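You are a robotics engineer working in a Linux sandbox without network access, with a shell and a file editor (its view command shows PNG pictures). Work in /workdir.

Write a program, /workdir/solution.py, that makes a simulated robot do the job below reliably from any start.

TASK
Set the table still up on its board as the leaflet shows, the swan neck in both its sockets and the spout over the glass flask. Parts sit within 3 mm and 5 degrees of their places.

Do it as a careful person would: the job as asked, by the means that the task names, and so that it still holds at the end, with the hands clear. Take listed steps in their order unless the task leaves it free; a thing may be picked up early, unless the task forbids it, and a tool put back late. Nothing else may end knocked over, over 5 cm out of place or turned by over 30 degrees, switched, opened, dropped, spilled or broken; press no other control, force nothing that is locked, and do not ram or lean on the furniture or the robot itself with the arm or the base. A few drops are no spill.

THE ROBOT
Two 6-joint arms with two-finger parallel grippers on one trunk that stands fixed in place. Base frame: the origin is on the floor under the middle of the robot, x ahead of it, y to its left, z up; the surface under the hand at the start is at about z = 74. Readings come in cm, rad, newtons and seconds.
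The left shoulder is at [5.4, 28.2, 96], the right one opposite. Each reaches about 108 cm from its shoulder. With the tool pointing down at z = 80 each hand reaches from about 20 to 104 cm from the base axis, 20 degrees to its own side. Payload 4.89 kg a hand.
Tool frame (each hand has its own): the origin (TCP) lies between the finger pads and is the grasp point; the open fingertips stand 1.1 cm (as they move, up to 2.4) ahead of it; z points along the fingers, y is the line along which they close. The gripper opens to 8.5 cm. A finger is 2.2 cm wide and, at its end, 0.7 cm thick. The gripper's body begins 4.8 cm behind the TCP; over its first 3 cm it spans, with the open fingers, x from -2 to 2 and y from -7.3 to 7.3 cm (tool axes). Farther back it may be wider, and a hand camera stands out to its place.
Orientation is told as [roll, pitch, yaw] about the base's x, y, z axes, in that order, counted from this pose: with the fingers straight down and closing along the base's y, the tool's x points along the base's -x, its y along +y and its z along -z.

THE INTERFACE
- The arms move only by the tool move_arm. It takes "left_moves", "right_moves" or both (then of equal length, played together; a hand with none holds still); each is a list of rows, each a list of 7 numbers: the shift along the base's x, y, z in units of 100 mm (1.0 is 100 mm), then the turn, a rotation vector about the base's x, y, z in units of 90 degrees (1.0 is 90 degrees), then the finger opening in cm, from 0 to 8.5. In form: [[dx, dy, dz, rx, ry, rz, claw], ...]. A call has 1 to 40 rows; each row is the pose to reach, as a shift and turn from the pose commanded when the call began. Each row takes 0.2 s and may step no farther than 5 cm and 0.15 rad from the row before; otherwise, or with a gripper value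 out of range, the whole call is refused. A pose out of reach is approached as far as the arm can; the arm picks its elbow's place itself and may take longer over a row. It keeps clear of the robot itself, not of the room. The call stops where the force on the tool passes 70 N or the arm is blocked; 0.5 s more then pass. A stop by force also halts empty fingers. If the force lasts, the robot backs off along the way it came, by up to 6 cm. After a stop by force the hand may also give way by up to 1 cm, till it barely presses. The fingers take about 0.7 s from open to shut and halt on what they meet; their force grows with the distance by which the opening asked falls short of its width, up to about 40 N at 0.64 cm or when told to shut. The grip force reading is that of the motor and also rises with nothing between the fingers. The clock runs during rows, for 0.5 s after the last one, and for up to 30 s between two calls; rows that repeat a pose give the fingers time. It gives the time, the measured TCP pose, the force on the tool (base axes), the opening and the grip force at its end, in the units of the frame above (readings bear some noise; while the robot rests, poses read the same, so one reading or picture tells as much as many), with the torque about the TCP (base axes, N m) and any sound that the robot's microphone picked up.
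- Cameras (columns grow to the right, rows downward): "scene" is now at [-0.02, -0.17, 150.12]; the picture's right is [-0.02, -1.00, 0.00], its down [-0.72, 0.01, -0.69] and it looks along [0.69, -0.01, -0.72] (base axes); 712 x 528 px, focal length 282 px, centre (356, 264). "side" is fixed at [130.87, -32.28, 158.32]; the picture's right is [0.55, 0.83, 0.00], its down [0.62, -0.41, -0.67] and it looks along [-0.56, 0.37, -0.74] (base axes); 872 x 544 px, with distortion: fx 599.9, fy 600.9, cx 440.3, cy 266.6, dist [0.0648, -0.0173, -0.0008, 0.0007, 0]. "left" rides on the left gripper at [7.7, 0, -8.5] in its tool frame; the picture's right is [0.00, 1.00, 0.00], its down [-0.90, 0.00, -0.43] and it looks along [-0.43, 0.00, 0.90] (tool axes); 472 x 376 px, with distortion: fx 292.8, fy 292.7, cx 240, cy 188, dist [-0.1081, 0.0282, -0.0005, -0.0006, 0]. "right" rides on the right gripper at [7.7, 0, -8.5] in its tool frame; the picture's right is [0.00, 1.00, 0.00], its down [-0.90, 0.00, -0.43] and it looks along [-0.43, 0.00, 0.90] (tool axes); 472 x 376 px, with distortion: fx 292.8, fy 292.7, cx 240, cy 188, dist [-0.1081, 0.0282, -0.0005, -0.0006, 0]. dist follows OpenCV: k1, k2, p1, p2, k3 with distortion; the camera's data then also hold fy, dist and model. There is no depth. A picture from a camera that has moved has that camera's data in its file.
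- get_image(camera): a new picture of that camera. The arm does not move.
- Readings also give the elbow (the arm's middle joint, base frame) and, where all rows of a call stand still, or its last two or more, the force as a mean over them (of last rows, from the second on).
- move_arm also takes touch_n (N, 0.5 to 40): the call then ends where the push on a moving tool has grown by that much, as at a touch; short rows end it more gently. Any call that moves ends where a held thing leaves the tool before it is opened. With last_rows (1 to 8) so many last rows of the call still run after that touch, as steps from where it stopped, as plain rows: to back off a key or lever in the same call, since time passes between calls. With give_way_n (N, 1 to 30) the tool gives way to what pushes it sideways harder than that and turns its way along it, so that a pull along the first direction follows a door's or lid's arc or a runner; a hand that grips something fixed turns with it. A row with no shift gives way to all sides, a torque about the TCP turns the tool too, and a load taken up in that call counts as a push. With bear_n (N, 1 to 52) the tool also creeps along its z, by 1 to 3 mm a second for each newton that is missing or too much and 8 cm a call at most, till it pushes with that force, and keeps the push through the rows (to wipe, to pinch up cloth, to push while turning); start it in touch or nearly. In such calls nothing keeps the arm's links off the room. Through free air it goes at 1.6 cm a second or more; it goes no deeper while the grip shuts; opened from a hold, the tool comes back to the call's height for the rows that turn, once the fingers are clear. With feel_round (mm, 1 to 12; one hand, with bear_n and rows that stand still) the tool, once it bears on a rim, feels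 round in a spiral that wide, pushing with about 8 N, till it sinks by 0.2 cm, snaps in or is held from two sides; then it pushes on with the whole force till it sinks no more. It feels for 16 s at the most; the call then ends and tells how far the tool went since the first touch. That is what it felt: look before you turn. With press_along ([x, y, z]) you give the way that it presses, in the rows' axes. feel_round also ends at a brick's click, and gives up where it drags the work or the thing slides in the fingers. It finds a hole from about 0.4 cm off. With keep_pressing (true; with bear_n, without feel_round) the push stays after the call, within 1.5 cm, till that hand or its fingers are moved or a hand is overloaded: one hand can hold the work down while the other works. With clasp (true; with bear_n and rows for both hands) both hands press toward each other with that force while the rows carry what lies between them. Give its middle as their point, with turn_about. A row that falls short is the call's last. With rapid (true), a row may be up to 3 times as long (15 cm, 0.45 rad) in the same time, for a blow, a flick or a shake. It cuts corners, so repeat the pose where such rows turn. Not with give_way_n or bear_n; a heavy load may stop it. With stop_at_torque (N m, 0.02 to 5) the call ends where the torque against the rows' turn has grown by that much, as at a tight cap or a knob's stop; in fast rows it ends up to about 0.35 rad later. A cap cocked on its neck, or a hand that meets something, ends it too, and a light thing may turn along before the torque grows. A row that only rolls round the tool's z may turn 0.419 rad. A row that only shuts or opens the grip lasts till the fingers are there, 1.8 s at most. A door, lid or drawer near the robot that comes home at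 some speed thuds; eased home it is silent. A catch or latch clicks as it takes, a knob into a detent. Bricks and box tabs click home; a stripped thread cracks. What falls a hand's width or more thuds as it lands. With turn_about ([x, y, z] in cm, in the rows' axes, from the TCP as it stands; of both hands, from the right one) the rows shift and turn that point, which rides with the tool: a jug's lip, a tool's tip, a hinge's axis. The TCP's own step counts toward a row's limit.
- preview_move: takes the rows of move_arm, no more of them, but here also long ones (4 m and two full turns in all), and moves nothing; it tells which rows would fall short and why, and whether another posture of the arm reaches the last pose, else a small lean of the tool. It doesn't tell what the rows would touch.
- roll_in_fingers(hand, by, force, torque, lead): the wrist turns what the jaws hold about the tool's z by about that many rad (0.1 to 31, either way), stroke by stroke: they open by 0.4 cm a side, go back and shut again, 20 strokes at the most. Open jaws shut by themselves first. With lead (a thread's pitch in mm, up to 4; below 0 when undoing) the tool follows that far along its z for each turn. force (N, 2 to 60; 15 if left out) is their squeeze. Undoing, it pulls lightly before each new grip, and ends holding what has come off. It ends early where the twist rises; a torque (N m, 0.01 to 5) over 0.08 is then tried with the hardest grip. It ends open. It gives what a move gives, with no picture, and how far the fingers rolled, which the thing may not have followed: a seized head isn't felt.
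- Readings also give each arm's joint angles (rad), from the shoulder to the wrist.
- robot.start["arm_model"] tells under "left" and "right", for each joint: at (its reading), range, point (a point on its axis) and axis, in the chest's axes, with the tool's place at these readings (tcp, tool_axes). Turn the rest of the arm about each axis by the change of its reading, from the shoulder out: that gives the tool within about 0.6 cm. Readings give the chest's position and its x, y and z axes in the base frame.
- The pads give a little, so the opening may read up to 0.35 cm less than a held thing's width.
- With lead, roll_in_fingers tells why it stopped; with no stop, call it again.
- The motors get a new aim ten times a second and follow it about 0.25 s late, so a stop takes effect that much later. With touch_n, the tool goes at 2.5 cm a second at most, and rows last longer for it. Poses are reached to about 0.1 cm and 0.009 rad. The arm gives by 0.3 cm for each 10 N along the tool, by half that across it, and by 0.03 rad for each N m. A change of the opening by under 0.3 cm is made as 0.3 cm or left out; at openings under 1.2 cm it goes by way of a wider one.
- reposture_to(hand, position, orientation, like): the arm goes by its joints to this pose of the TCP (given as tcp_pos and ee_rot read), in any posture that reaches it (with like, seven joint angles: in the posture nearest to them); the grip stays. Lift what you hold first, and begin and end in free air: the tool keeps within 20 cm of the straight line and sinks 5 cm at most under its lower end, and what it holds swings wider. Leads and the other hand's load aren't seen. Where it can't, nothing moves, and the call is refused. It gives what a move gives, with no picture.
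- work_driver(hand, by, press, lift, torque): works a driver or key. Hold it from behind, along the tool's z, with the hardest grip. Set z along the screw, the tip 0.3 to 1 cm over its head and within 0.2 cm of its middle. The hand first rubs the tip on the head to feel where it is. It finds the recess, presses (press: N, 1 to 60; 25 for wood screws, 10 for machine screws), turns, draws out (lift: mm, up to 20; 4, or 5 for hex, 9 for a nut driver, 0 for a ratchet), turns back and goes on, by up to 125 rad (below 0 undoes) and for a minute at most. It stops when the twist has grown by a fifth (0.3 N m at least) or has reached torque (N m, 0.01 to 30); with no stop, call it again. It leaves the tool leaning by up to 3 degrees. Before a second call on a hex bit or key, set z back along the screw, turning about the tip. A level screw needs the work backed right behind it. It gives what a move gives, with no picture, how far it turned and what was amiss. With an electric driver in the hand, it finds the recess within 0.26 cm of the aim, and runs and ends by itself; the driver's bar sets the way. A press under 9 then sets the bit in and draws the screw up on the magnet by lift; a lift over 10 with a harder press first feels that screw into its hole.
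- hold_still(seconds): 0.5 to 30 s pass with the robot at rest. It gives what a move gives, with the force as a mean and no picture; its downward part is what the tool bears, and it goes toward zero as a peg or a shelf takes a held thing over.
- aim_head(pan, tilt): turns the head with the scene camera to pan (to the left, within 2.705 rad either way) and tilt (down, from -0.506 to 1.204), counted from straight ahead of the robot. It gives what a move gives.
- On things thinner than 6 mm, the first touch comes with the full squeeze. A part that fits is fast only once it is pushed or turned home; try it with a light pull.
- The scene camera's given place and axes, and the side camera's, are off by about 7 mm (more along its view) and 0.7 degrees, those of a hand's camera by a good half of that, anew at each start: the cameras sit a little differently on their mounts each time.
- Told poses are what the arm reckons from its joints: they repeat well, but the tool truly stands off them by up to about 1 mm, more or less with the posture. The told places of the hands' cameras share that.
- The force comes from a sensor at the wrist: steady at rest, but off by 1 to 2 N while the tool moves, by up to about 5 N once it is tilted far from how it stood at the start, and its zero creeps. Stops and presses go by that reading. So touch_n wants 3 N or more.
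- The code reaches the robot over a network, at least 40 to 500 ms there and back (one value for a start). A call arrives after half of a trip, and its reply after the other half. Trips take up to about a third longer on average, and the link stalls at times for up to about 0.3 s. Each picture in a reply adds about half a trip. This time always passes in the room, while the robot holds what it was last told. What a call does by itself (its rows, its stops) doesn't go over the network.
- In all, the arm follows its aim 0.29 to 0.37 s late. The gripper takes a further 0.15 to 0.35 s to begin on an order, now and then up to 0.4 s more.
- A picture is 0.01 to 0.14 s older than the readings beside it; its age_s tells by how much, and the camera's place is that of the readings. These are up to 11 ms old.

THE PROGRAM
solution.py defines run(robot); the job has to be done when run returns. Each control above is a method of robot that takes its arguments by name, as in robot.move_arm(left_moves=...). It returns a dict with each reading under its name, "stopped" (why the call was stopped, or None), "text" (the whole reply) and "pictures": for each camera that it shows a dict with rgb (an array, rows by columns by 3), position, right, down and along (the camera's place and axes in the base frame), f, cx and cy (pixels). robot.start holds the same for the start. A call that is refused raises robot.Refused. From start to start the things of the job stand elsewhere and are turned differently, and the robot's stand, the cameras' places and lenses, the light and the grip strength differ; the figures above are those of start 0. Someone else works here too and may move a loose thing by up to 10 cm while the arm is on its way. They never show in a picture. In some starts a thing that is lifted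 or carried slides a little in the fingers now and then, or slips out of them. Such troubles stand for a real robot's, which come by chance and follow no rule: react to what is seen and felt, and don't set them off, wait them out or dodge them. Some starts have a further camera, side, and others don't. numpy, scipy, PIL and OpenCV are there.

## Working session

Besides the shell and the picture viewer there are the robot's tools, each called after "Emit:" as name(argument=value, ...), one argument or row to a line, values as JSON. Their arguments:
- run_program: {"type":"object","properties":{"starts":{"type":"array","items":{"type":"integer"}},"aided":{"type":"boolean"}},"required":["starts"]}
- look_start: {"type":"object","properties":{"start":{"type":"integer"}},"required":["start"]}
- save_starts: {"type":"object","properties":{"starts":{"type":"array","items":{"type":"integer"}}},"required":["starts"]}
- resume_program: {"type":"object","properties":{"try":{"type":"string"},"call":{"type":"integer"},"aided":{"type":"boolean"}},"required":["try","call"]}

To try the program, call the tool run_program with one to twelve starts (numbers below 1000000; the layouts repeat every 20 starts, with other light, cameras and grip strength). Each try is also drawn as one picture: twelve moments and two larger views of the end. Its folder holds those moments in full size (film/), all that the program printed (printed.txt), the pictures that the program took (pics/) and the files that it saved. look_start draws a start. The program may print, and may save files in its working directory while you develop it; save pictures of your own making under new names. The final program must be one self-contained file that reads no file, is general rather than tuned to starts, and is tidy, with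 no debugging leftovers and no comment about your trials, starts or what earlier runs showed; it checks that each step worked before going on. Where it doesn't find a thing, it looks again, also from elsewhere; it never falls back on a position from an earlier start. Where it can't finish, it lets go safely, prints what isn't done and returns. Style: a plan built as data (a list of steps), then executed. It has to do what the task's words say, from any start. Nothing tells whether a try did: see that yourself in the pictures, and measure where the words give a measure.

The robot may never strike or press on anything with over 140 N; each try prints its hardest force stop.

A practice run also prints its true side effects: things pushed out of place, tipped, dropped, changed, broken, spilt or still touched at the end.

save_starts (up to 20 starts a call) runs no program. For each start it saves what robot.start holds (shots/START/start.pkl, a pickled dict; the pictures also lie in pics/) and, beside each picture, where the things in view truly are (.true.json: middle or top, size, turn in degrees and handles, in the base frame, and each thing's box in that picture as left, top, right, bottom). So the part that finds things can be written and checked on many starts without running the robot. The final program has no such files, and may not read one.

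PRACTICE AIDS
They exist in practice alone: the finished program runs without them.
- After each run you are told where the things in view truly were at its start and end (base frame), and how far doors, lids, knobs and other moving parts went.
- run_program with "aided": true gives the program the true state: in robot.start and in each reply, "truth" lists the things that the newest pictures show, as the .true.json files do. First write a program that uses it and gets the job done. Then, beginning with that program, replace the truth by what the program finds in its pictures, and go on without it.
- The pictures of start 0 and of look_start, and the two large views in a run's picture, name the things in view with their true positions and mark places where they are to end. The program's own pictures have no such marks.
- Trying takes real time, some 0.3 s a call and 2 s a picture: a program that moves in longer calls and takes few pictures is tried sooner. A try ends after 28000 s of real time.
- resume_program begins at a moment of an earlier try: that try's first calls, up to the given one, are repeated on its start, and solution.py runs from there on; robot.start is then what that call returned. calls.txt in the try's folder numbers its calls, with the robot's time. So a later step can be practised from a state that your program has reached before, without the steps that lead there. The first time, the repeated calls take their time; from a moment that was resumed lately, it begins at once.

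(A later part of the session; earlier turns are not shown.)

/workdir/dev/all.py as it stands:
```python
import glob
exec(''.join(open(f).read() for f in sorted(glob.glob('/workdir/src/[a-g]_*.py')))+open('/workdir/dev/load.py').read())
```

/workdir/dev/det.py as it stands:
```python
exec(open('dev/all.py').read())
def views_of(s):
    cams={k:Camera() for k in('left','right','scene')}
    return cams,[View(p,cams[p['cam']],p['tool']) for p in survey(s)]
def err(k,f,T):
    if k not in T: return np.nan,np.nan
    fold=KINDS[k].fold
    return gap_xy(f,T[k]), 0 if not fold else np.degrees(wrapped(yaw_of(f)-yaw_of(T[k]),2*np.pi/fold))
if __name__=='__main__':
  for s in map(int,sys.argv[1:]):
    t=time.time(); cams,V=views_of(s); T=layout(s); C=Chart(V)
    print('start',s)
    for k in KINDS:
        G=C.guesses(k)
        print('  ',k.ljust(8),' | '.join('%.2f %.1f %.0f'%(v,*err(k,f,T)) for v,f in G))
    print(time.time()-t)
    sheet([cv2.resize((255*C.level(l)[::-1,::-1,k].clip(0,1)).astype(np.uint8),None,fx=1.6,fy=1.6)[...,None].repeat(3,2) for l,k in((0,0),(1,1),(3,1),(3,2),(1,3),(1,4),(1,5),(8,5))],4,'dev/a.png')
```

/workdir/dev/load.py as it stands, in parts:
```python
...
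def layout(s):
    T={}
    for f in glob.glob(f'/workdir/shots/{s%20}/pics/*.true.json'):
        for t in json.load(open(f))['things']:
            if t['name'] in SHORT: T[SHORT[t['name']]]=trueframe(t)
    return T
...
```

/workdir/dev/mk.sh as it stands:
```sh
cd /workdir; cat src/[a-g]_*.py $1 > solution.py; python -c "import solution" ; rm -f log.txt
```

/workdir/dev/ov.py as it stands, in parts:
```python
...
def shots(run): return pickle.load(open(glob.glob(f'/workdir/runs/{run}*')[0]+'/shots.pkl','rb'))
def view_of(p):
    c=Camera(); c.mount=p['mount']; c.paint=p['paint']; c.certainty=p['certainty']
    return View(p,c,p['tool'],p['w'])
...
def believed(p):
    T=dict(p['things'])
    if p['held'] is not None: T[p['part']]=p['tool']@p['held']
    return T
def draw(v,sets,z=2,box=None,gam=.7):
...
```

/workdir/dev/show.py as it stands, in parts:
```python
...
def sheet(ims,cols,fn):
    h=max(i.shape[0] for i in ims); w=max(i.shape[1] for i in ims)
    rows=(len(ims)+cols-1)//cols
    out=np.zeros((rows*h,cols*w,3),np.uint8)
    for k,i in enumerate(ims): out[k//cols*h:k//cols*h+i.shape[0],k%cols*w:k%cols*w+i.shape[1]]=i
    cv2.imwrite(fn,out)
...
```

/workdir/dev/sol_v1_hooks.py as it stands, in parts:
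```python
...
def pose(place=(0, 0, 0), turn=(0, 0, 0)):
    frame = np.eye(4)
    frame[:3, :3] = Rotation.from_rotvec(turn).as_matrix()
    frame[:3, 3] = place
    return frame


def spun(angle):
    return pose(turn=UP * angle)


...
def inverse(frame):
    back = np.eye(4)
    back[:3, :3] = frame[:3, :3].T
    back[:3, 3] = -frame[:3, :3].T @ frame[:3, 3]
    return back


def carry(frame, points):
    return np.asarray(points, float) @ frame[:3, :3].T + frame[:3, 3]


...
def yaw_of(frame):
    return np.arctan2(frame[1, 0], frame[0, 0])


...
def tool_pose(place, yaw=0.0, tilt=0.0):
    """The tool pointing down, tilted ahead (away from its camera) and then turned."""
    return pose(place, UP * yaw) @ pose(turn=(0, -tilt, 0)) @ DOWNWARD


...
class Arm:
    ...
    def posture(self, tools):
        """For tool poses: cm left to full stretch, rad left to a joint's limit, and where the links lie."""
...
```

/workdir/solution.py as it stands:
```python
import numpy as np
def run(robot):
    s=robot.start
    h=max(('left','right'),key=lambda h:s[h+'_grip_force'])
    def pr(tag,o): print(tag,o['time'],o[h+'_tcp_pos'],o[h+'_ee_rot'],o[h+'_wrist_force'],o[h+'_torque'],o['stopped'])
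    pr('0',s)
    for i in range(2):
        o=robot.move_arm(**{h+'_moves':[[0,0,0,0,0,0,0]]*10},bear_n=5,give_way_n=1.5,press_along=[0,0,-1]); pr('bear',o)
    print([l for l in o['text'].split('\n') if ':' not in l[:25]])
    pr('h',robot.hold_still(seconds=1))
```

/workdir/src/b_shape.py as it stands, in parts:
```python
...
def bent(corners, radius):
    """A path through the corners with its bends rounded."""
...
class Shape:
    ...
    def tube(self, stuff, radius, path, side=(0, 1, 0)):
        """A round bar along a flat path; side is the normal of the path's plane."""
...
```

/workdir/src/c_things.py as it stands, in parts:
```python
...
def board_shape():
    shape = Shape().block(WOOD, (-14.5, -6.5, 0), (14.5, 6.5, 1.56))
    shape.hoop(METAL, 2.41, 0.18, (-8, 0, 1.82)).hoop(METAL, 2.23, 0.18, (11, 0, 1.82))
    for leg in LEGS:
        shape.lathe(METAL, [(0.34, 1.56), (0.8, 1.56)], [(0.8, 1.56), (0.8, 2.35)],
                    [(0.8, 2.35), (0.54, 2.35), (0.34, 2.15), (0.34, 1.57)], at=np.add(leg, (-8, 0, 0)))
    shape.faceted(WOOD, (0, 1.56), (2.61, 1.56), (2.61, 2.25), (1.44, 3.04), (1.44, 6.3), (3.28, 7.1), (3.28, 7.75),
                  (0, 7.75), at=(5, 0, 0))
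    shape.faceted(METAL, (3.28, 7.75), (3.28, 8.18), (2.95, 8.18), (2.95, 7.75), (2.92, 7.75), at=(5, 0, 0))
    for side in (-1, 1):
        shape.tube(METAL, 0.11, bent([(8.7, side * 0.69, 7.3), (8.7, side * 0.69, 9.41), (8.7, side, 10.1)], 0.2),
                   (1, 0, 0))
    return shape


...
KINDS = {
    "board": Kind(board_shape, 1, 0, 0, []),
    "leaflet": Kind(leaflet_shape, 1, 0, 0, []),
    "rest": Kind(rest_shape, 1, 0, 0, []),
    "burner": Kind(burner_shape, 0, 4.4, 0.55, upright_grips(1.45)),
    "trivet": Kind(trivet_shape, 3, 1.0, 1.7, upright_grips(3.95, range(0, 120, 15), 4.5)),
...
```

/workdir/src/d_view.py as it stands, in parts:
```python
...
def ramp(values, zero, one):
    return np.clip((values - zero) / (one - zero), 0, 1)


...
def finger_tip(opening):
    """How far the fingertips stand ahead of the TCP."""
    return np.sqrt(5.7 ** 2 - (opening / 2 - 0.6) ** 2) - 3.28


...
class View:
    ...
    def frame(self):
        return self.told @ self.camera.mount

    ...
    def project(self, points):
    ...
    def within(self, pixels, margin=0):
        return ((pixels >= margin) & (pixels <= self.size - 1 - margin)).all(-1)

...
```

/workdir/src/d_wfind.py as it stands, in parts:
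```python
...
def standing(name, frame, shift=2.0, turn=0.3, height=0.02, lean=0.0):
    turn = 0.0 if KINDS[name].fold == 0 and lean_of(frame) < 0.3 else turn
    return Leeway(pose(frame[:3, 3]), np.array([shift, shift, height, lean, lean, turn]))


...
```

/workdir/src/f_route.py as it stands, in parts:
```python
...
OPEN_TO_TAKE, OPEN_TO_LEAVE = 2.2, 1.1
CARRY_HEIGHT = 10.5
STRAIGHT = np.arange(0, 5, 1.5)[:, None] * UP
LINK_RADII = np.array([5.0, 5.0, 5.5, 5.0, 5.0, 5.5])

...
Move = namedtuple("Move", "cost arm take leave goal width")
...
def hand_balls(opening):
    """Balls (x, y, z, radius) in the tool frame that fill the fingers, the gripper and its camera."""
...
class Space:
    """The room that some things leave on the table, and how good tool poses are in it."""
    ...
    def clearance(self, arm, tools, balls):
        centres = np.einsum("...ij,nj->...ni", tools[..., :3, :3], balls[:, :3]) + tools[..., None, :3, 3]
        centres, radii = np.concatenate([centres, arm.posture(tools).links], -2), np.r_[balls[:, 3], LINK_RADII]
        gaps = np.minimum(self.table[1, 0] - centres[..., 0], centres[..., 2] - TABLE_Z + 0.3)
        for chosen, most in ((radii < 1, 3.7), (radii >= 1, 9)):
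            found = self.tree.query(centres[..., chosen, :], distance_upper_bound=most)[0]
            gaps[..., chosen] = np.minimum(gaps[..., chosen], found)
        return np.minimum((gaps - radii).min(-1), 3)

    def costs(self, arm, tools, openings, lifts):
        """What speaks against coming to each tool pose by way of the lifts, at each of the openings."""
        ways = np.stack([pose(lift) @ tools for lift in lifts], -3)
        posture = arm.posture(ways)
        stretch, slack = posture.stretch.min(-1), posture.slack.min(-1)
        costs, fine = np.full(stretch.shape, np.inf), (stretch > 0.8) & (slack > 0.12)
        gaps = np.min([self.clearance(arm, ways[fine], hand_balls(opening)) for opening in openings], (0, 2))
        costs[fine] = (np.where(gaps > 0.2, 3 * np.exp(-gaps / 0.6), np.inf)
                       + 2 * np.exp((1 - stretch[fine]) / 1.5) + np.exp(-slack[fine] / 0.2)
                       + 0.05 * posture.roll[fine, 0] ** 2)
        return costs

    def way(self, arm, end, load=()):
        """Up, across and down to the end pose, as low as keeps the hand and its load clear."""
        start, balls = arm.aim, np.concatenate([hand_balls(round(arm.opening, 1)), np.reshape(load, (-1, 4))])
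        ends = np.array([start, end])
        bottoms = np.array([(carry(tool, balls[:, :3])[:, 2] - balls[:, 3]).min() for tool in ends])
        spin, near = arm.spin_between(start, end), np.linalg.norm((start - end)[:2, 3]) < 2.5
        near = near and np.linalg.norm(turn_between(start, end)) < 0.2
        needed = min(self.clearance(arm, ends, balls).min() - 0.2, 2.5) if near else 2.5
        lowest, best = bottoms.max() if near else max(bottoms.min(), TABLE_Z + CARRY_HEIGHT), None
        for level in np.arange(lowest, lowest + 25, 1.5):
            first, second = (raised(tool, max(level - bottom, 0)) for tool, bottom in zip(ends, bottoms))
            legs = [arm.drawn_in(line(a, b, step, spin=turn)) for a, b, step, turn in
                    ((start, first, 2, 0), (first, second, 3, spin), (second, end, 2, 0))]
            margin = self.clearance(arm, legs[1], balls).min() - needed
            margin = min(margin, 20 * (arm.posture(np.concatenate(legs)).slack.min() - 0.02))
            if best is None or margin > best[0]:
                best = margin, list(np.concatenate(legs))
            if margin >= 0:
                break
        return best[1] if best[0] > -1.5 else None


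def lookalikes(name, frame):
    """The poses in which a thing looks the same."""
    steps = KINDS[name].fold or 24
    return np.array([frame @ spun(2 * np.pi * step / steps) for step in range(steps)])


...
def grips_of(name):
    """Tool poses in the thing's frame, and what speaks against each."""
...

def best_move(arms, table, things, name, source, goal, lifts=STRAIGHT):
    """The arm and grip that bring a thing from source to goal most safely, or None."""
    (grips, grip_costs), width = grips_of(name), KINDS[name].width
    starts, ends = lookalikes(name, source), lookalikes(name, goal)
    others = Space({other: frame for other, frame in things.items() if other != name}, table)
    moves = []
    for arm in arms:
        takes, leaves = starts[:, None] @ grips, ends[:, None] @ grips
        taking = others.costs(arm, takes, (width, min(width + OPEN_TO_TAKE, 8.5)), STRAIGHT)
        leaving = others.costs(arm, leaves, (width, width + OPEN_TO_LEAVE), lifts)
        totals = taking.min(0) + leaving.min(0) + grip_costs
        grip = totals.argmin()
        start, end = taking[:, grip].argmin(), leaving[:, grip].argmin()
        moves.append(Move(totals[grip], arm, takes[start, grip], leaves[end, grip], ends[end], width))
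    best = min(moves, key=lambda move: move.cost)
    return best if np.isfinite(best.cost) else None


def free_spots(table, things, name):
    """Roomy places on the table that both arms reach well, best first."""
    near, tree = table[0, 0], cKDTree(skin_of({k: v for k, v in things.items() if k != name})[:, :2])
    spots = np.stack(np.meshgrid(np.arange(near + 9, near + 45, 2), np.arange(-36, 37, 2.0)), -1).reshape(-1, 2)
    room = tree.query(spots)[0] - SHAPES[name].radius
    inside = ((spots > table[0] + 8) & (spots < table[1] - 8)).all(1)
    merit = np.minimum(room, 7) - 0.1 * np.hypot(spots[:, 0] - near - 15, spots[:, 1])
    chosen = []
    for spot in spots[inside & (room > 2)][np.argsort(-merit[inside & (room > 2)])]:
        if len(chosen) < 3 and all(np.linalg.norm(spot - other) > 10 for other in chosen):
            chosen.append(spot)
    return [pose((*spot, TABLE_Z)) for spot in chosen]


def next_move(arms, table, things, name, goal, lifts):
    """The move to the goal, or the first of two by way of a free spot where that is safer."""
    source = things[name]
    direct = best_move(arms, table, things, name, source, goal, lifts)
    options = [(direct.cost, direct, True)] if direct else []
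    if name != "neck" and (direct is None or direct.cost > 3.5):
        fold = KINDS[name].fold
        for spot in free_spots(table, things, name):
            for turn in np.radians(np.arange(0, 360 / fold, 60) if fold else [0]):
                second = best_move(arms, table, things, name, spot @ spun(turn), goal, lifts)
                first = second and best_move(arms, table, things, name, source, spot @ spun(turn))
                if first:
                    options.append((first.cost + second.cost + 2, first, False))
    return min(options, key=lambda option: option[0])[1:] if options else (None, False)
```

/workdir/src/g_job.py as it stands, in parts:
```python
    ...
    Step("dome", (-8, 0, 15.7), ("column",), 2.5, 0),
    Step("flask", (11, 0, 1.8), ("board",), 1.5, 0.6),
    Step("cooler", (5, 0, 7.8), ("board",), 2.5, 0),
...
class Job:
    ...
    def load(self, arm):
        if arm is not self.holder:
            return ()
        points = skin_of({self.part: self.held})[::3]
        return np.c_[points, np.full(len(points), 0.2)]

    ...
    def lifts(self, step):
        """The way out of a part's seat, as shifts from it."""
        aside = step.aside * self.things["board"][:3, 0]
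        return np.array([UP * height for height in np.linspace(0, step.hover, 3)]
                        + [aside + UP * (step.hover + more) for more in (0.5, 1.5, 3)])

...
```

```bash
cd /workdir && cat > /tmp/k.py <<'EOF'
exec(open('dev/det.py').read().split("if __name__")[0])
class R: pass
for s in (7,15):
  T=layout(s); r=R(); r.start=pickle.load(open(f'shots/{s}/start.pkl','rb')); arms=[Arm(r,h) for h in HANDS]
  G=T['board']@pose((11,0,1.8)); print(np.round(G[:3,3],1),np.degrees(yaw_of(G)))
  sp=Space({'board':T['board']},np.array([[40,-60],[125,60]])); J=R(); J.things=T; L=Job.lifts(J,PLAN[6])
  for a in arms:
    print(a.hand)
    for t in (0,5,10,15,20,27,35,45,55,65):
        row=[]
        for y in np.arange(-90,91,15):
            tool=G@spun(np.radians(y))@pose((0,0,4.4))@tool_pose((0,0,0),0,np.radians(t))@pose((-.9*np.sin(np.radians(t)),0,.5-finger_tip(2.4)))
            ways=np.array([pose(l)@tool for l in L]); P=a.posture(ways)
            g=min(sp.clearance(a,ways,hand_balls(o)).min() for o in(2.4,3.5))
            row.append('%4.1f/%4.1f%s'%(P.stretch.min(),g,' ' if P.slack.min()>.12 else '!') if P.stretch.min()>0 else '    .     ')
        if any('/' in q for q in row): print('%2d'%t,''.join(row))
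EOF
python /tmp/k.py
```

```text
[99.   8.3 75.8] 19.999999999999996
left
20     .         .      0.2/-0.3! 0.7/-0.4  0.5/-0.4     .         .         .         .         .         .         .         .     
27     .      1.4/-0.4  2.7/-0.4  3.3/-0.4  3.1/-0.3  2.2/-0.2  0.6/ 0.3     .         .         .         .         .         .     
35  1.1/-0.4  3.6/-0.5  5.2/-0.3  5.9/-0.4  5.7/-0.4  4.5/-0.3  2.5/ 0.2     .         .         .         .         .         .     
45  2.9/-0.3  5.8/-0.3  7.7/-0.4  8.5/-0.3  8.1/-0.3  6.6/-0.3  4.2/ 0.2  1.1/-0.3     .         .         .         .         .     
55  4.1/-0.3! 7.0/-0.4  9.0/-0.4  9.9/-0.4  9.4/-0.3  7.7/-0.4  4.9/-0.3  1.5/-0.3!    .         .         .         .         .     
65  4.1/-0.3! 6.8/-0.4! 9.1/-0.5 10.1/-0.4  9.7/-0.4  7.6/-0.4  4.4/-0.4  0.8/-0.4!    .         .         .         .         .     
right
45     .         .         .         .         .         .      1.2/ 0.2  1.4/-0.3  0.6/-0.3     .         .         .         .     
55     .         .         .         .         .      1.0/-0.4  2.6/-0.3  2.9/-0.3  1.8/-0.3     .         .         .         .     
65     .         .         .         .         .      1.0/-0.4  2.9/-0.4  3.2/-0.4  1.9/-0.4     .         .         .         .     
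[67.4 -5.8 75.8] -171.0
left
 0 13.8/-0.4 13.8/-0.4 13.8/-0.3 13.8/-0.2!13.8/ 0.1!13.8/ 0.6 13.8/ 1.1 13.8/ 0.6 13.8/ 0.1 13.8/-0.2 13.8/-0.3 13.8/-0.4 13.8/-0.4 
 5 12.1/-0.4 11.7/-0.4 11.5/-0.3 11.4/-0.3!11.5/-0.2!11.8/ 0.3 12.1/ 0.9 12.6/ 0.3 13.2/-0.2 13.8/-0.3 14.4/-0.3 15.0/-0.4 15.5/-0.4 
10 10.3/-0.4  9.6/-0.4  9.2/-0.3  9.0/-0.4! 9.2/-0.4! 9.7/ 0.1 10.5/ 0.7 11.4/ 0.1 12.6/-0.5 13.8/-0.3 15.1/-0.3 16.2/-0.5 17.2/-0.4 
15  8.6/-0.3  7.5/-0.5  6.8/-0.3  6.6/-0.3! 6.9/-0.4! 7.6/-0.2  8.7/ 0.5 10.2/-0.2 11.9/-0.4 13.8/-0.3 15.7/-0.3 17.4/-0.5 18.8/-0.3 
20  6.8/-0.4  5.4/-0.5  4.5/-0.3  4.3/-0.4! 4.6/-0.4! 5.5/-0.2  7.0/ 0.3  9.0/-0.2 11.3/-0.5 13.7/-0.3 16.2/-0.3 18.5/-0.5 20.4/-0.4 
27  4.4/-0.4  2.5/-0.4  1.4/-0.4  1.0/-0.4! 1.4/-0.3! 2.6/-0.2  4.6/ 0.3  7.2/-0.2 10.2/-0.4 13.6/-0.4 16.9/-0.4 19.9/-0.4 22.4/-0.3 
35  1.6/-0.4     .         .         .         .         .      1.8/ 0.2  5.1/-0.3  8.9/-0.4 13.2/-0.3 17.5/-0.3 21.3/-0.5 24.4/-0.4 
45     .         .         .         .         .         .         .      2.3/-0.3  7.1/-0.3 12.5/-0.4 17.9/-0.3!22.8/-0.4!26.4/-0.3 
55     .         .         .         .         .         .         .         .      4.9/-0.3 11.3/-0.4!18.1/-0.4!23.8/-0.4!27.5/-0.3!
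65     .         .         .         .         .         .         .         .      2.5/-0.4! 9.7/-0.4!17.7/-0.5!24.2/-0.4!27.4/-0.3!
right
 0 20.5/-0.4 20.5/-0.4 20.5/-0.3 20.5/-0.2 20.5/ 0.1 20.5/ 0.6 20.5/ 1.1!20.5/ 0.6!20.5/ 0.1 20.5/-0.2 20.5/-0.3 20.5/-0.4 20.5/-0.4 
 5 21.3/-0.4 20.7/-0.4 20.0/-0.3 19.5/-0.3 18.9/-0.2 18.5/ 0.3 18.2/ 0.9!18.1/ 0.3!18.1/-0.2 18.3/-0.3 18.6/-0.3 19.1/-0.4 19.6/-0.4 
10 22.1/-0.4 20.9/-0.4 19.6/-0.3 18.4/-0.4 17.4/-0.4 16.5/ 0.1 16.0/ 0.7!15.7/ 0.1!15.7/-0.5 16.1/-0.3 16.7/-0.3 17.6/-0.5 18.7/-0.4 
15 22.8/-0.3 21.0/-0.5 19.1/-0.3 17.3/-0.3 15.8/-0.4 14.5/-0.2 13.7/ 0.5!13.3/-0.2!13.4/-0.4 13.9/-0.3 14.9/-0.3 16.2/-0.5 17.8/-0.3 
20 23.5/-0.4 21.1/-0.5 18.6/-0.3 16.2/-0.4 14.2/-0.4 12.5/-0.2 11.4/ 0.3!10.9/-0.2!11.0/-0.5 11.7/-0.3 13.0/-0.3 14.8/-0.5 16.9/-0.4 
27 24.4/-0.4 21.1/-0.4 17.7/-0.4 14.6/-0.4 11.9/-0.3  9.8/-0.2  8.3/ 0.3! 7.7/-0.2! 7.8/-0.4  8.8/-0.4 10.4/-0.4 12.8/-0.4 15.6/-0.3 
35 25.2/-0.4 21.0/-0.5 16.7/-0.3 12.7/-0.4  9.3/-0.4  6.6/-0.3  4.9/ 0.2! 4.1/-0.3! 4.3/-0.4  5.4/-0.3  7.5/-0.3 10.4/-0.5 14.0/-0.4 
45 26.0/-0.3!20.5/-0.3 15.0/-0.4 10.1/-0.3  5.9/-0.3  2.8/-0.3  0.7/ 0.2!    .         .      1.3/-0.4  3.9/-0.3  7.4/-0.4 11.9/-0.3 
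55 26.3/-0.3!19.6/-0.4!13.1/-0.4  7.3/-0.4  2.7/-0.3     .         .         .         .         .      0.3/-0.4  4.4/-0.4  9.7/-0.3!
65 26.1/-0.3!18.1/-0.4!10.7/-0.5! 4.5/-0.4     .         .         .         .         .         .         .      1.2/-0.4! 7.1/-0.3!
```

```bash
cd /workdir && cat > /tmp/k.py <<'EOF'
exec(open('dev/det.py').read().split("if __name__")[0])
class R: pass
for s in (7,):
  T=layout(s); r=R(); r.start=pickle.load(open(f'shots/{s}/start.pkl','rb')); arms=[Arm(r,h) for h in HANDS]
  G=T['board']@pose((11,0,1.8))
  sp=Space({'board':T['board']},np.array([[40,-60],[125,60]])); L=[UP*0,UP*.5]
  a=arms[0]; print(a.posture(tool_pose((97.7,35.6,80))).stretch,a.flange,a.wrist)
  for back in (0.9,2):
    print('   ',''.join('%6d    '%y for y in np.arange(-100,11,10)))
    for t in (10,15,20,27,35,45,55,65,75):
        row=[]
        for y in np.arange(-100,11,10):
            tool=G@spun(np.radians(y))@pose((0,0,4.4))@tool_pose((0,0,0),0,np.radians(t))@pose((-min(back*np.sin(np.radians(t)),.75),0,.5-finger_tip(2.4)))
            ways=np.array([pose(l)@tool for l in L]); P=a.posture(ways)
            g=min(sp.clearance(a,ways,hand_balls(o)).min() for o in(2.4,3.0))
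            row.append('%4.1f/%4.1f%s'%(P.stretch.min(),g,' ' if P.slack.min()>.12 else '!') if P.stretch.min()>0 else '    .     ')
        if any('/' in q for q in row): print('%2d'%t,''.join(row))
EOF
python /tmp/k.py
cat > /tmp/h.py <<'EOF'
exec(open('/workdir/dev/ov.py').read())
S=shots('011_start7'); S8=shots('011_start8'); ims=[]
for p in (S[64],[q for q in S8 if q['part']=='flask' and q['tag']=='seat/line_up'][0],[q for q in S8 if q['part']=='cooler' and q['tag']=='approach'][0],[q for q in S8 if q['part']=='flask' and q['tag']=='seat'][-1]):
    v=view_of(p); T={'board':believed(p)['board']}; T=fit([v],T,{'board':standing('board',T['board'],.3,.02)},CLOSE)
    c=v.project(carry(T['board'],(8.7,0,9))); z=8*np.linalg.norm(carry(T['board'],(8.7,0,9))-v.frame[:3,3])/14; h=250/z
    if v.within(c,h): ims.append(draw(v,[(T,(0,255,0))],z,(max(c[0]-h,0),max(c[1]-h,0),c[0]+h,c[1]+h)))
sheet(ims,3,'dev/a.png')
EOF
python /tmp/h.py
```

```text
0.330582142168808 24.198408 9.998362999999994
      -100       -90       -80       -70       -60       -50       -40       -30       -20       -10         0        10    
20     .         .         .      0.4/-0.4  1.1/-0.3  1.4/-0.4  1.5/-0.4  1.4/-0.4  1.0/-0.3  0.3/-0.0     .         .     
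27     .      0.2/-0.3! 1.6/-0.4  2.7/-0.4  3.5/-0.4  4.0/-0.4  4.1/-0.4  3.9/-0.3  3.3/-0.4  2.5/-0.1  1.3/ 0.3     .     
35     .      1.9/-0.3  3.6/-0.4  4.9/-0.4  5.9/-0.4  6.4/-0.4  6.6/-0.3  6.3/-0.4  5.6/-0.4  4.5/-0.1  3.1/ 0.3  1.4/-0.1 
45  1.1/-0.3! 3.6/-0.3  5.5/-0.4  7.0/-0.4  8.1/-0.4  8.7/-0.4  8.8/-0.3  8.5/-0.3  7.6/-0.4  6.3/-0.0  4.6/ 0.3  2.6/-0.0 
55  2.0/-0.3! 4.5/-0.3! 6.5/-0.4! 8.1/-0.4  9.3/-0.4 10.0/-0.3 10.1/-0.3  9.7/-0.3  8.6/-0.3  7.1/-0.2  5.1/-0.3  2.9/-0.2 
65  2.3/-0.1! 4.4/-0.3! 6.2/-0.3! 7.9/-0.4  9.2/-0.4 10.1/-0.4 10.3/-0.4  9.8/-0.4  8.6/-0.4  6.8/-0.5  4.5/-0.4  2.1/-0.6!
75  1.6/-0.5! 2.6/-0.5! 4.3/-0.5! 6.2/-0.8! 7.9/-1.0  9.0/-1.1  9.3/-1.2  8.8/-2.4  7.4/-2.3  5.3/-2.4  2.8/-2.3     .     
      -100       -90       -80       -70       -60       -50       -40       -30       -20       -10         0        10    
20     .         .         .      0.1/-0.4! 0.7/-0.3  1.1/-0.4  1.2/-0.4  1.0/-0.5  0.6/-0.3  0.0/ 0.1!    .         .     
27     .      0.0/-0.4! 1.4/-0.4  2.4/-0.3  3.2/-0.3  3.6/-0.3  3.8/-0.4  3.6/-0.5  3.0/-0.2  2.2/-0.0  1.1/ 0.3     .     
35     .      1.8/-0.3  3.5/-0.4  4.8/-0.4  5.7/-0.3  6.2/-0.4  6.4/-0.3  6.1/-0.5  5.4/-0.3  4.3/-0.0  3.0/ 0.3  1.3/-0.0 
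45  1.1/-0.3! 3.5/-0.3  5.5/-0.3  7.0/-0.4  8.0/-0.3  8.6/-0.3  8.8/-0.3  8.4/-0.3  7.5/-0.3  6.2/-0.0  4.6/ 0.3  2.6/-0.0 
55  2.0/-0.3! 4.5/-0.3! 6.5/-0.4! 8.1/-0.4  9.3/-0.4 10.0/-0.3 10.1/-0.3  9.7/-0.3  8.6/-0.3  7.1/-0.2  5.1/-0.3  2.9/-0.2 
65  2.3/-0.1! 4.4/-0.3! 6.2/-0.3! 7.9/-0.4  9.2/-0.4 10.1/-0.4 10.3/-0.4  9.8/-0.4  8.6/-0.4  6.8/-0.5  4.5/-0.4  2.1/-0.6!
75  1.6/-0.5! 2.6/-0.5! 4.3/-0.5! 6.2/-0.8! 7.9/-1.0  9.0/-1.1  9.3/-1.2  8.8/-2.4  7.4/-2.3  5.3/-2.4  2.8/-2.3     .     
```

View /workdir/dev/a.png

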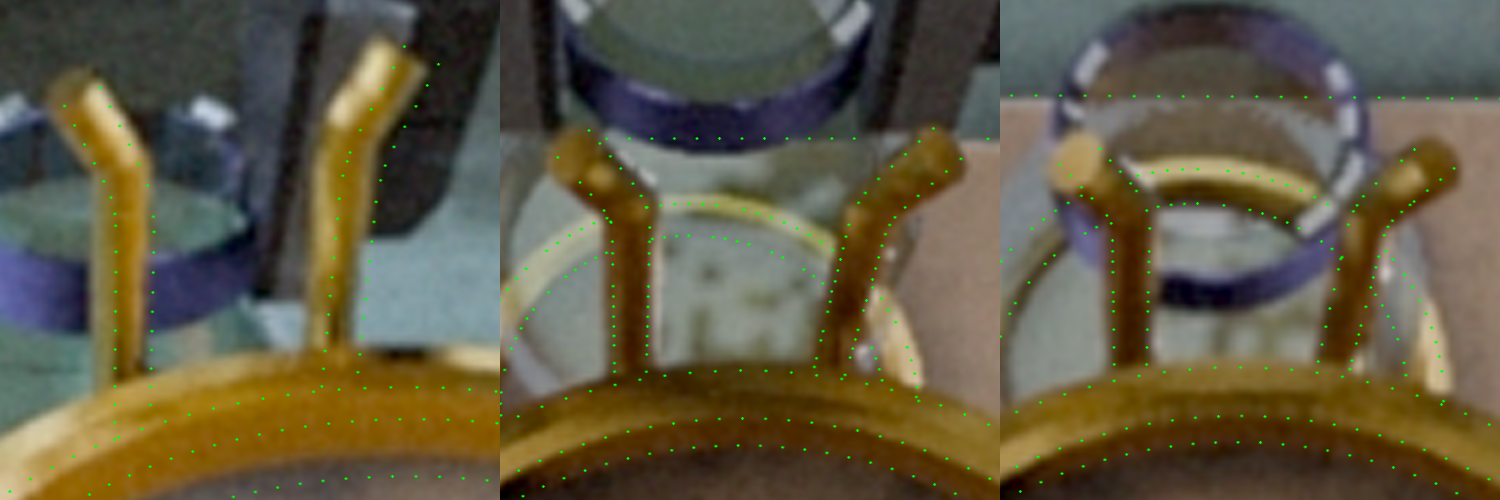

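```bash
cd /workdir && cat > /tmp/k.py <<'EOF'
exec(open('dev/det.py').read().split("if __name__")[0])
class R: pass
for s in range(20):
  T=layout(s); r=R(); r.start=pickle.load(open(f'shots/{s}/start.pkl','rb')); arms=[Arm(r,h) for h in HANDS]
  B=T['board']
  st=lambda p:max(a.posture(tool_pose(carry(B,p))).stretch for a in arms)
  print(s,np.round(B[:2,3]),round(np.degrees(yaw_of(B))),'flask %.1f %.1f cooler %.1f dome %.1f'%(st((11,0,8.1)),st((11.6,0,17)),st((5,0,18)),st((-8,0,26))))
EOF
python /tmp/k.py
```

```text
0 [ 84. -11.] -172 flask 19.0 17.5 cooler 11.0 dome -3.7
1 [72. 12.] 91 flask 23.8 21.7 cooler 19.3 dome 11.0
2 [84. -4.] -169 flask 16.1 14.7 cooler 8.3 dome -6.2
3 [76.  4.] 1 flask 2.5 0.4 cooler 5.9 dome 13.9
4 [81. -3.] -167 flask 18.2 16.7 cooler 10.2 dome -4.4
5 [ 92. -12.] -171 flask 11.9 10.6 cooler 4.0 dome -10.7
6 [79.  9.] -89 flask 8.9 7.4 cooler 7.6 dome 10.1
7 [89.  4.] 20 flask -7.0 -8.9 cooler -4.2 dome 2.3
8 [71. -9.] 6 flask 8.9 6.6 cooler 12.4 dome 20.8
9 [ 69. -14.] -10 flask 13.4 11.0 cooler 16.2 dome 23.1
10 [71.  4.] -96 flask 19.0 17.3 cooler 13.2 dome 14.4
11 [65.  2.] -83 flask 23.3 21.3 cooler 18.4 dome 19.9
12 [71. -3.] -86 flask 20.2 18.3 cooler 15.7 dome 12.5
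13 [83. -1.] -100 flask 11.4 9.8 cooler 6.0 dome 1.8
14 [67. -1.] -97 flask 25.6 23.6 cooler 19.6 dome 15.7
15 [78. -4.] -171 flask 20.8 19.2 cooler 13.0 dome -1.4
16 [82. -5.] 96 flask 8.9 7.4 cooler 3.6 dome 5.2
17 [77.  5.] 163 flask 23.1 21.4 cooler 14.9 dome 0.0
18 [66. -1.] -93 flask 25.7 23.7 cooler 20.1 dome 16.5
19 [77. -2.] 170 flask 18.6 17.1 cooler 11.6 dome -0.7
```

```bash
cd /workdir && python - <<'EOF'
s=open('src/c_things.py').read()
s=s.replace('''shape.tube(METAL, 0.11, bent([(8.7, side * 0.69, 7.3), (8.7, side * 0.69, 9.41), (8.7, side, 10.1)], 0.2),
                   (1, 0, 0))''','''tine = [(8.7, side * 0.68, 7.3), (8.7, side * 0.68, 9.45), (8.7, side * 1.03, 10.2)]
        shape.tube(METAL, 0.13, bent(tine, 0.2), (1, 0, 0))''')
open('src/c_things.py','w').write(s)
s=open('src/f_route.py').read()
s=s.replace("((radii < 1, 3.7), (radii >= 1, 9))","((radii < 1, 3.1), (radii >= 1, 8.1))").replace("np.minimum((gaps - radii).min(-1), 3)","np.minimum((gaps - radii).min(-1), ROOMY)")
s=s.replace("2.5) if near else 2.5","ROOMY) if near else ROOMY").replace("CARRY_HEIGHT = 10.5\n","CARRY_HEIGHT = 10.5\nROOMY = 2.5\n")
a=s.index('    def costs('); b=s.index('    def way(')
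s=s[:a]+'''    def risks(self, arm, ways, openings):
        """What the nearness of things says against each way, with the fingers at each of the openings."""
        gaps = np.min([self.clearance(arm, ways, hand_balls(opening)) for opening in openings], (0, 2))
        return np.where(gaps > 0.1, 3 * np.exp(-gaps / 0.6) + 4 * ramp(gaps, 0.35, 0.1), np.inf)

'''+s[b:]
a=s.index('def best_move'); b=s.index('def free_spots')
s=s[:a]+'''def strains(arm, ways):
    """What the arm's reach and joints say against each way."""
    posture = arm.posture(ways)
    stretch, slack = posture.stretch.min(-1), posture.slack.min(-1)
    strain = 2 * np.exp((1 - stretch) / 1.5) + np.exp(-slack / 0.2) + 0.05 * posture.roll[..., 0] ** 2
    return np.where((stretch > 0.8) & (slack > 0.12), strain, np.inf)


def best_move(arms, space, name, source, goal, lifts=STRAIGHT):
    """The arm and grip that bring a thing from source to goal most safely, or None."""
    (grips, grip_costs), width = grips_of(name), KINDS[name].width
    ends = [np.stack([pose(lift) @ lookalikes(name, frame) @ grips[:, None] for lift in shifts], 2)
            for frame, shifts in ((source, STRAIGHT), (goal, lifts))]
    openings = [(width, min(width + more, 8.5)) for more in (OPEN_TO_TAKE, OPEN_TO_LEAVE)]
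    options = []
    for arm in arms:
        costs = np.stack([strains(arm, ways) for ways in ends], 1)
        options += [(grip_costs[grip] + costs[grip].min(1).sum(), arm, grip, costs[grip]) for grip in range(len(grips))]
    best = Move(np.inf, *[None] * 5)
    for bound, arm, grip, costs in sorted(options, key=lambda option: option[0]):
        if bound >= best.cost:
            break
        for cost, ways, opening in zip(costs, ends, openings):
            cost[np.isfinite(cost)] += space.risks(arm, ways[grip, np.isfinite(cost)], opening)
        take, leave = (ways[grip, cost.argmin(), 0] for ways, cost in zip(ends, costs))
        move = Move(grip_costs[grip] + costs.min(1).sum(), arm, take, leave, leave @ inverse(grips[grip]), width)
        best = min(best, move, key=lambda option: option.cost)
    return best if best.arm else None


'''+s[b:]
s=s.replace('''    source = things[name]
''','''    source, space = things[name], Space({other: frame for other, frame in things.items() if other != name}, table)
''').replace("best_move(arms, table, things, name,","best_move(arms, space, name,")
open('src/f_route.py','w').write(s)
s=open('src/g_job.py').read()
s=s.replace('("board",), 1.5, 0.6)','("board",), 0.7, 0.7)').replace("for more in (0.5, 1.5, 3)]","for more in (0, 0.8, 1.6, 2.4, 3.5)]")
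open('src/g_job.py','w').write(s)
EOF
(python dev/plan.py 20 21 2 23 24 25 26 27 28 29 & python dev/plan.py 30 31 32 33 34 35 36 37 38 39; wait) 2>&1 | sed -E 's/ h[0-9]+//g; s/-0 / /g' | cut -c1-250
```

```text
20 9s burn r8 c2.1 | triv r27 c2.6 | boil r15 c0.6 | siev r15 c1.4 | colu l34 c2.8 | dome r21 c1.0 | flas r8 c0.6 | cool r c0.2 | neck r8 c0.9
30 29s burn l c1.5 | triv l c0.9 | boil l c0.1 | siev l c0.9 | colu l c0.6 | dome l c0.1 | flas r c0.7 | cool r c0.3 | neck r8 c0.5
21 26s burn l c1.5 | triv l c0.9 | boil l c0.1 | siev l c0.9 | colu l c0.6 | dome l c0.1 | flas l c0.7 | cool l c0.3 | neck r8 c0.8
2 11s burn r15 c2.4 | triv r15 c1.5 | boil r21 c0.8 | siev r21 c1.6 | colu l27 c1.9 | dome r27 c1.3 | flas r c0.6 | cool r c0.2 | neck r15 c0.7
31 31s burn l c1.5 | triv l c0.9 | boil r c0.1 | siev r c0.9 | colu l c0.6 | dome l c0.1 | flas l c0.7 | cool l c0.4 | neck r c0.3
23 24s burn r c1.5 | triv l c0.9 | boil l c0.1 | siev l c0.9 | colu l c0.6 | dome r c0.1 | flas l8 c1.3 | cool l c0.6 | neck r8 c0.4
24 12s burn r15 c2.2 | triv l15 c1.4 | boil r21 c0.8 | siev r21 c1.4 | colu l21 c1.5 | dome r21 c1.0 | flas r c0.6 | cool r c0.1 | neck r15 c0.6
32 26s burn l c1.5 | triv l c0.9 | boil l c0.1 | siev l c0.9 | colu l c0.6 | dome l c0.1 | flas r c0.7 | cool r c0.2 | neck r c0.4
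25 5s burn r27 c3.3 | triv r27 c2.4 | boil r34 c1.7 | siev r34 c2.4 | colu r34 c2.9 | dome r34 c2.0 | flas r8 c0.6 | cool r8 c0.3 | neck r21 c1.3
33 18s burn l c1.5 | triv l c0.9 | boil l8 c0.2 | siev l8 c1.0 | colu l8 c0.7 | dome l8 c0.4 | flas r c0.7 | cool r27 c2.9 | neck r21 c1.2
26 21s burn l c1.5 | triv l c0.9 | boil l c0.1 | siev l c0.9 | colu l c0.6 | dome l c0.1 | flas r c0.7 | cool l c0.3 | neck r27 c1.8
27 26s burn l c1.5 | triv l c0.9 | boil l8 c0.2 | siev l8 c1.0 | colu l8 c0.7 | dome l8 c0.4 | flas l-32 c7.9 | cool r-32 c3.1 | neck r21 c1.5
34 33s burn l c1.5 | triv l c0.9 | boil l c0.1 | siev l c0.9 | colu l c0.6 | dome l c0.1 | flas r c0.7 | cool r c0.2 | neck r c0.3
35 12s burn r8 c1.9 | triv l8 c1.2 | boil l15 c0.6 | siev l21 c1.4 | colu l15 c1.3 | dome r15 c0.6 | flas r34 c2.5 | cool r c0.2 | neck r8 c0.5
28 29s burn l c1.5 | triv l c0.9 | boil l c0.1 | siev r c0.9 | colu l c0.6 | dome l c0.1 | flas r c0.7 | cool r c0.4 | neck r c0.2
36 16s burn r c1.5 | triv l15 c1.5 | boil r8 c0.2 | siev r c0.9 | colu l21 c1.6 | dome r8 c0.2 | flas r8 c1.8 | cool r-12 c0.8 | neck r-12 c1.0
37 14s burn l c1.8 | triv l c1.0 | boil l8 c0.3 | siev l8 c1.1 | colu l8 c0.8 | dome l15 c0.5 | flas l8 c0.6 | cool r c0.2 | neck r15 c0.8
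29 31s burn r c1.5 | triv l c0.9 | boil l c0.1 | siev l c0.9 | colu r c0.5 | dome r c0.1 | flas r c0.6 | cool r c0.5 | neck r c0.2
38 29s burn r c1.5 | triv r c0.9 | boil l c0.2 | siev l c0.9 | colu l c0.6 | dome l c0.1 | flas r c0.7 | cool r c0.2 | neck r c0.4
39 19s burn r8 c1.8 | triv l8 c1.1 | boil l15 c0.5 | siev r15 c1.2 | colu r8 c0.9 | dome r15 c0.5 | flas l8 c0.6 | cool r c0.2 | neck r8 c0.5
```

```bash
cd /workdir && sh dev/mk.sh dev/hooks.py
```

```text
(no output)
```

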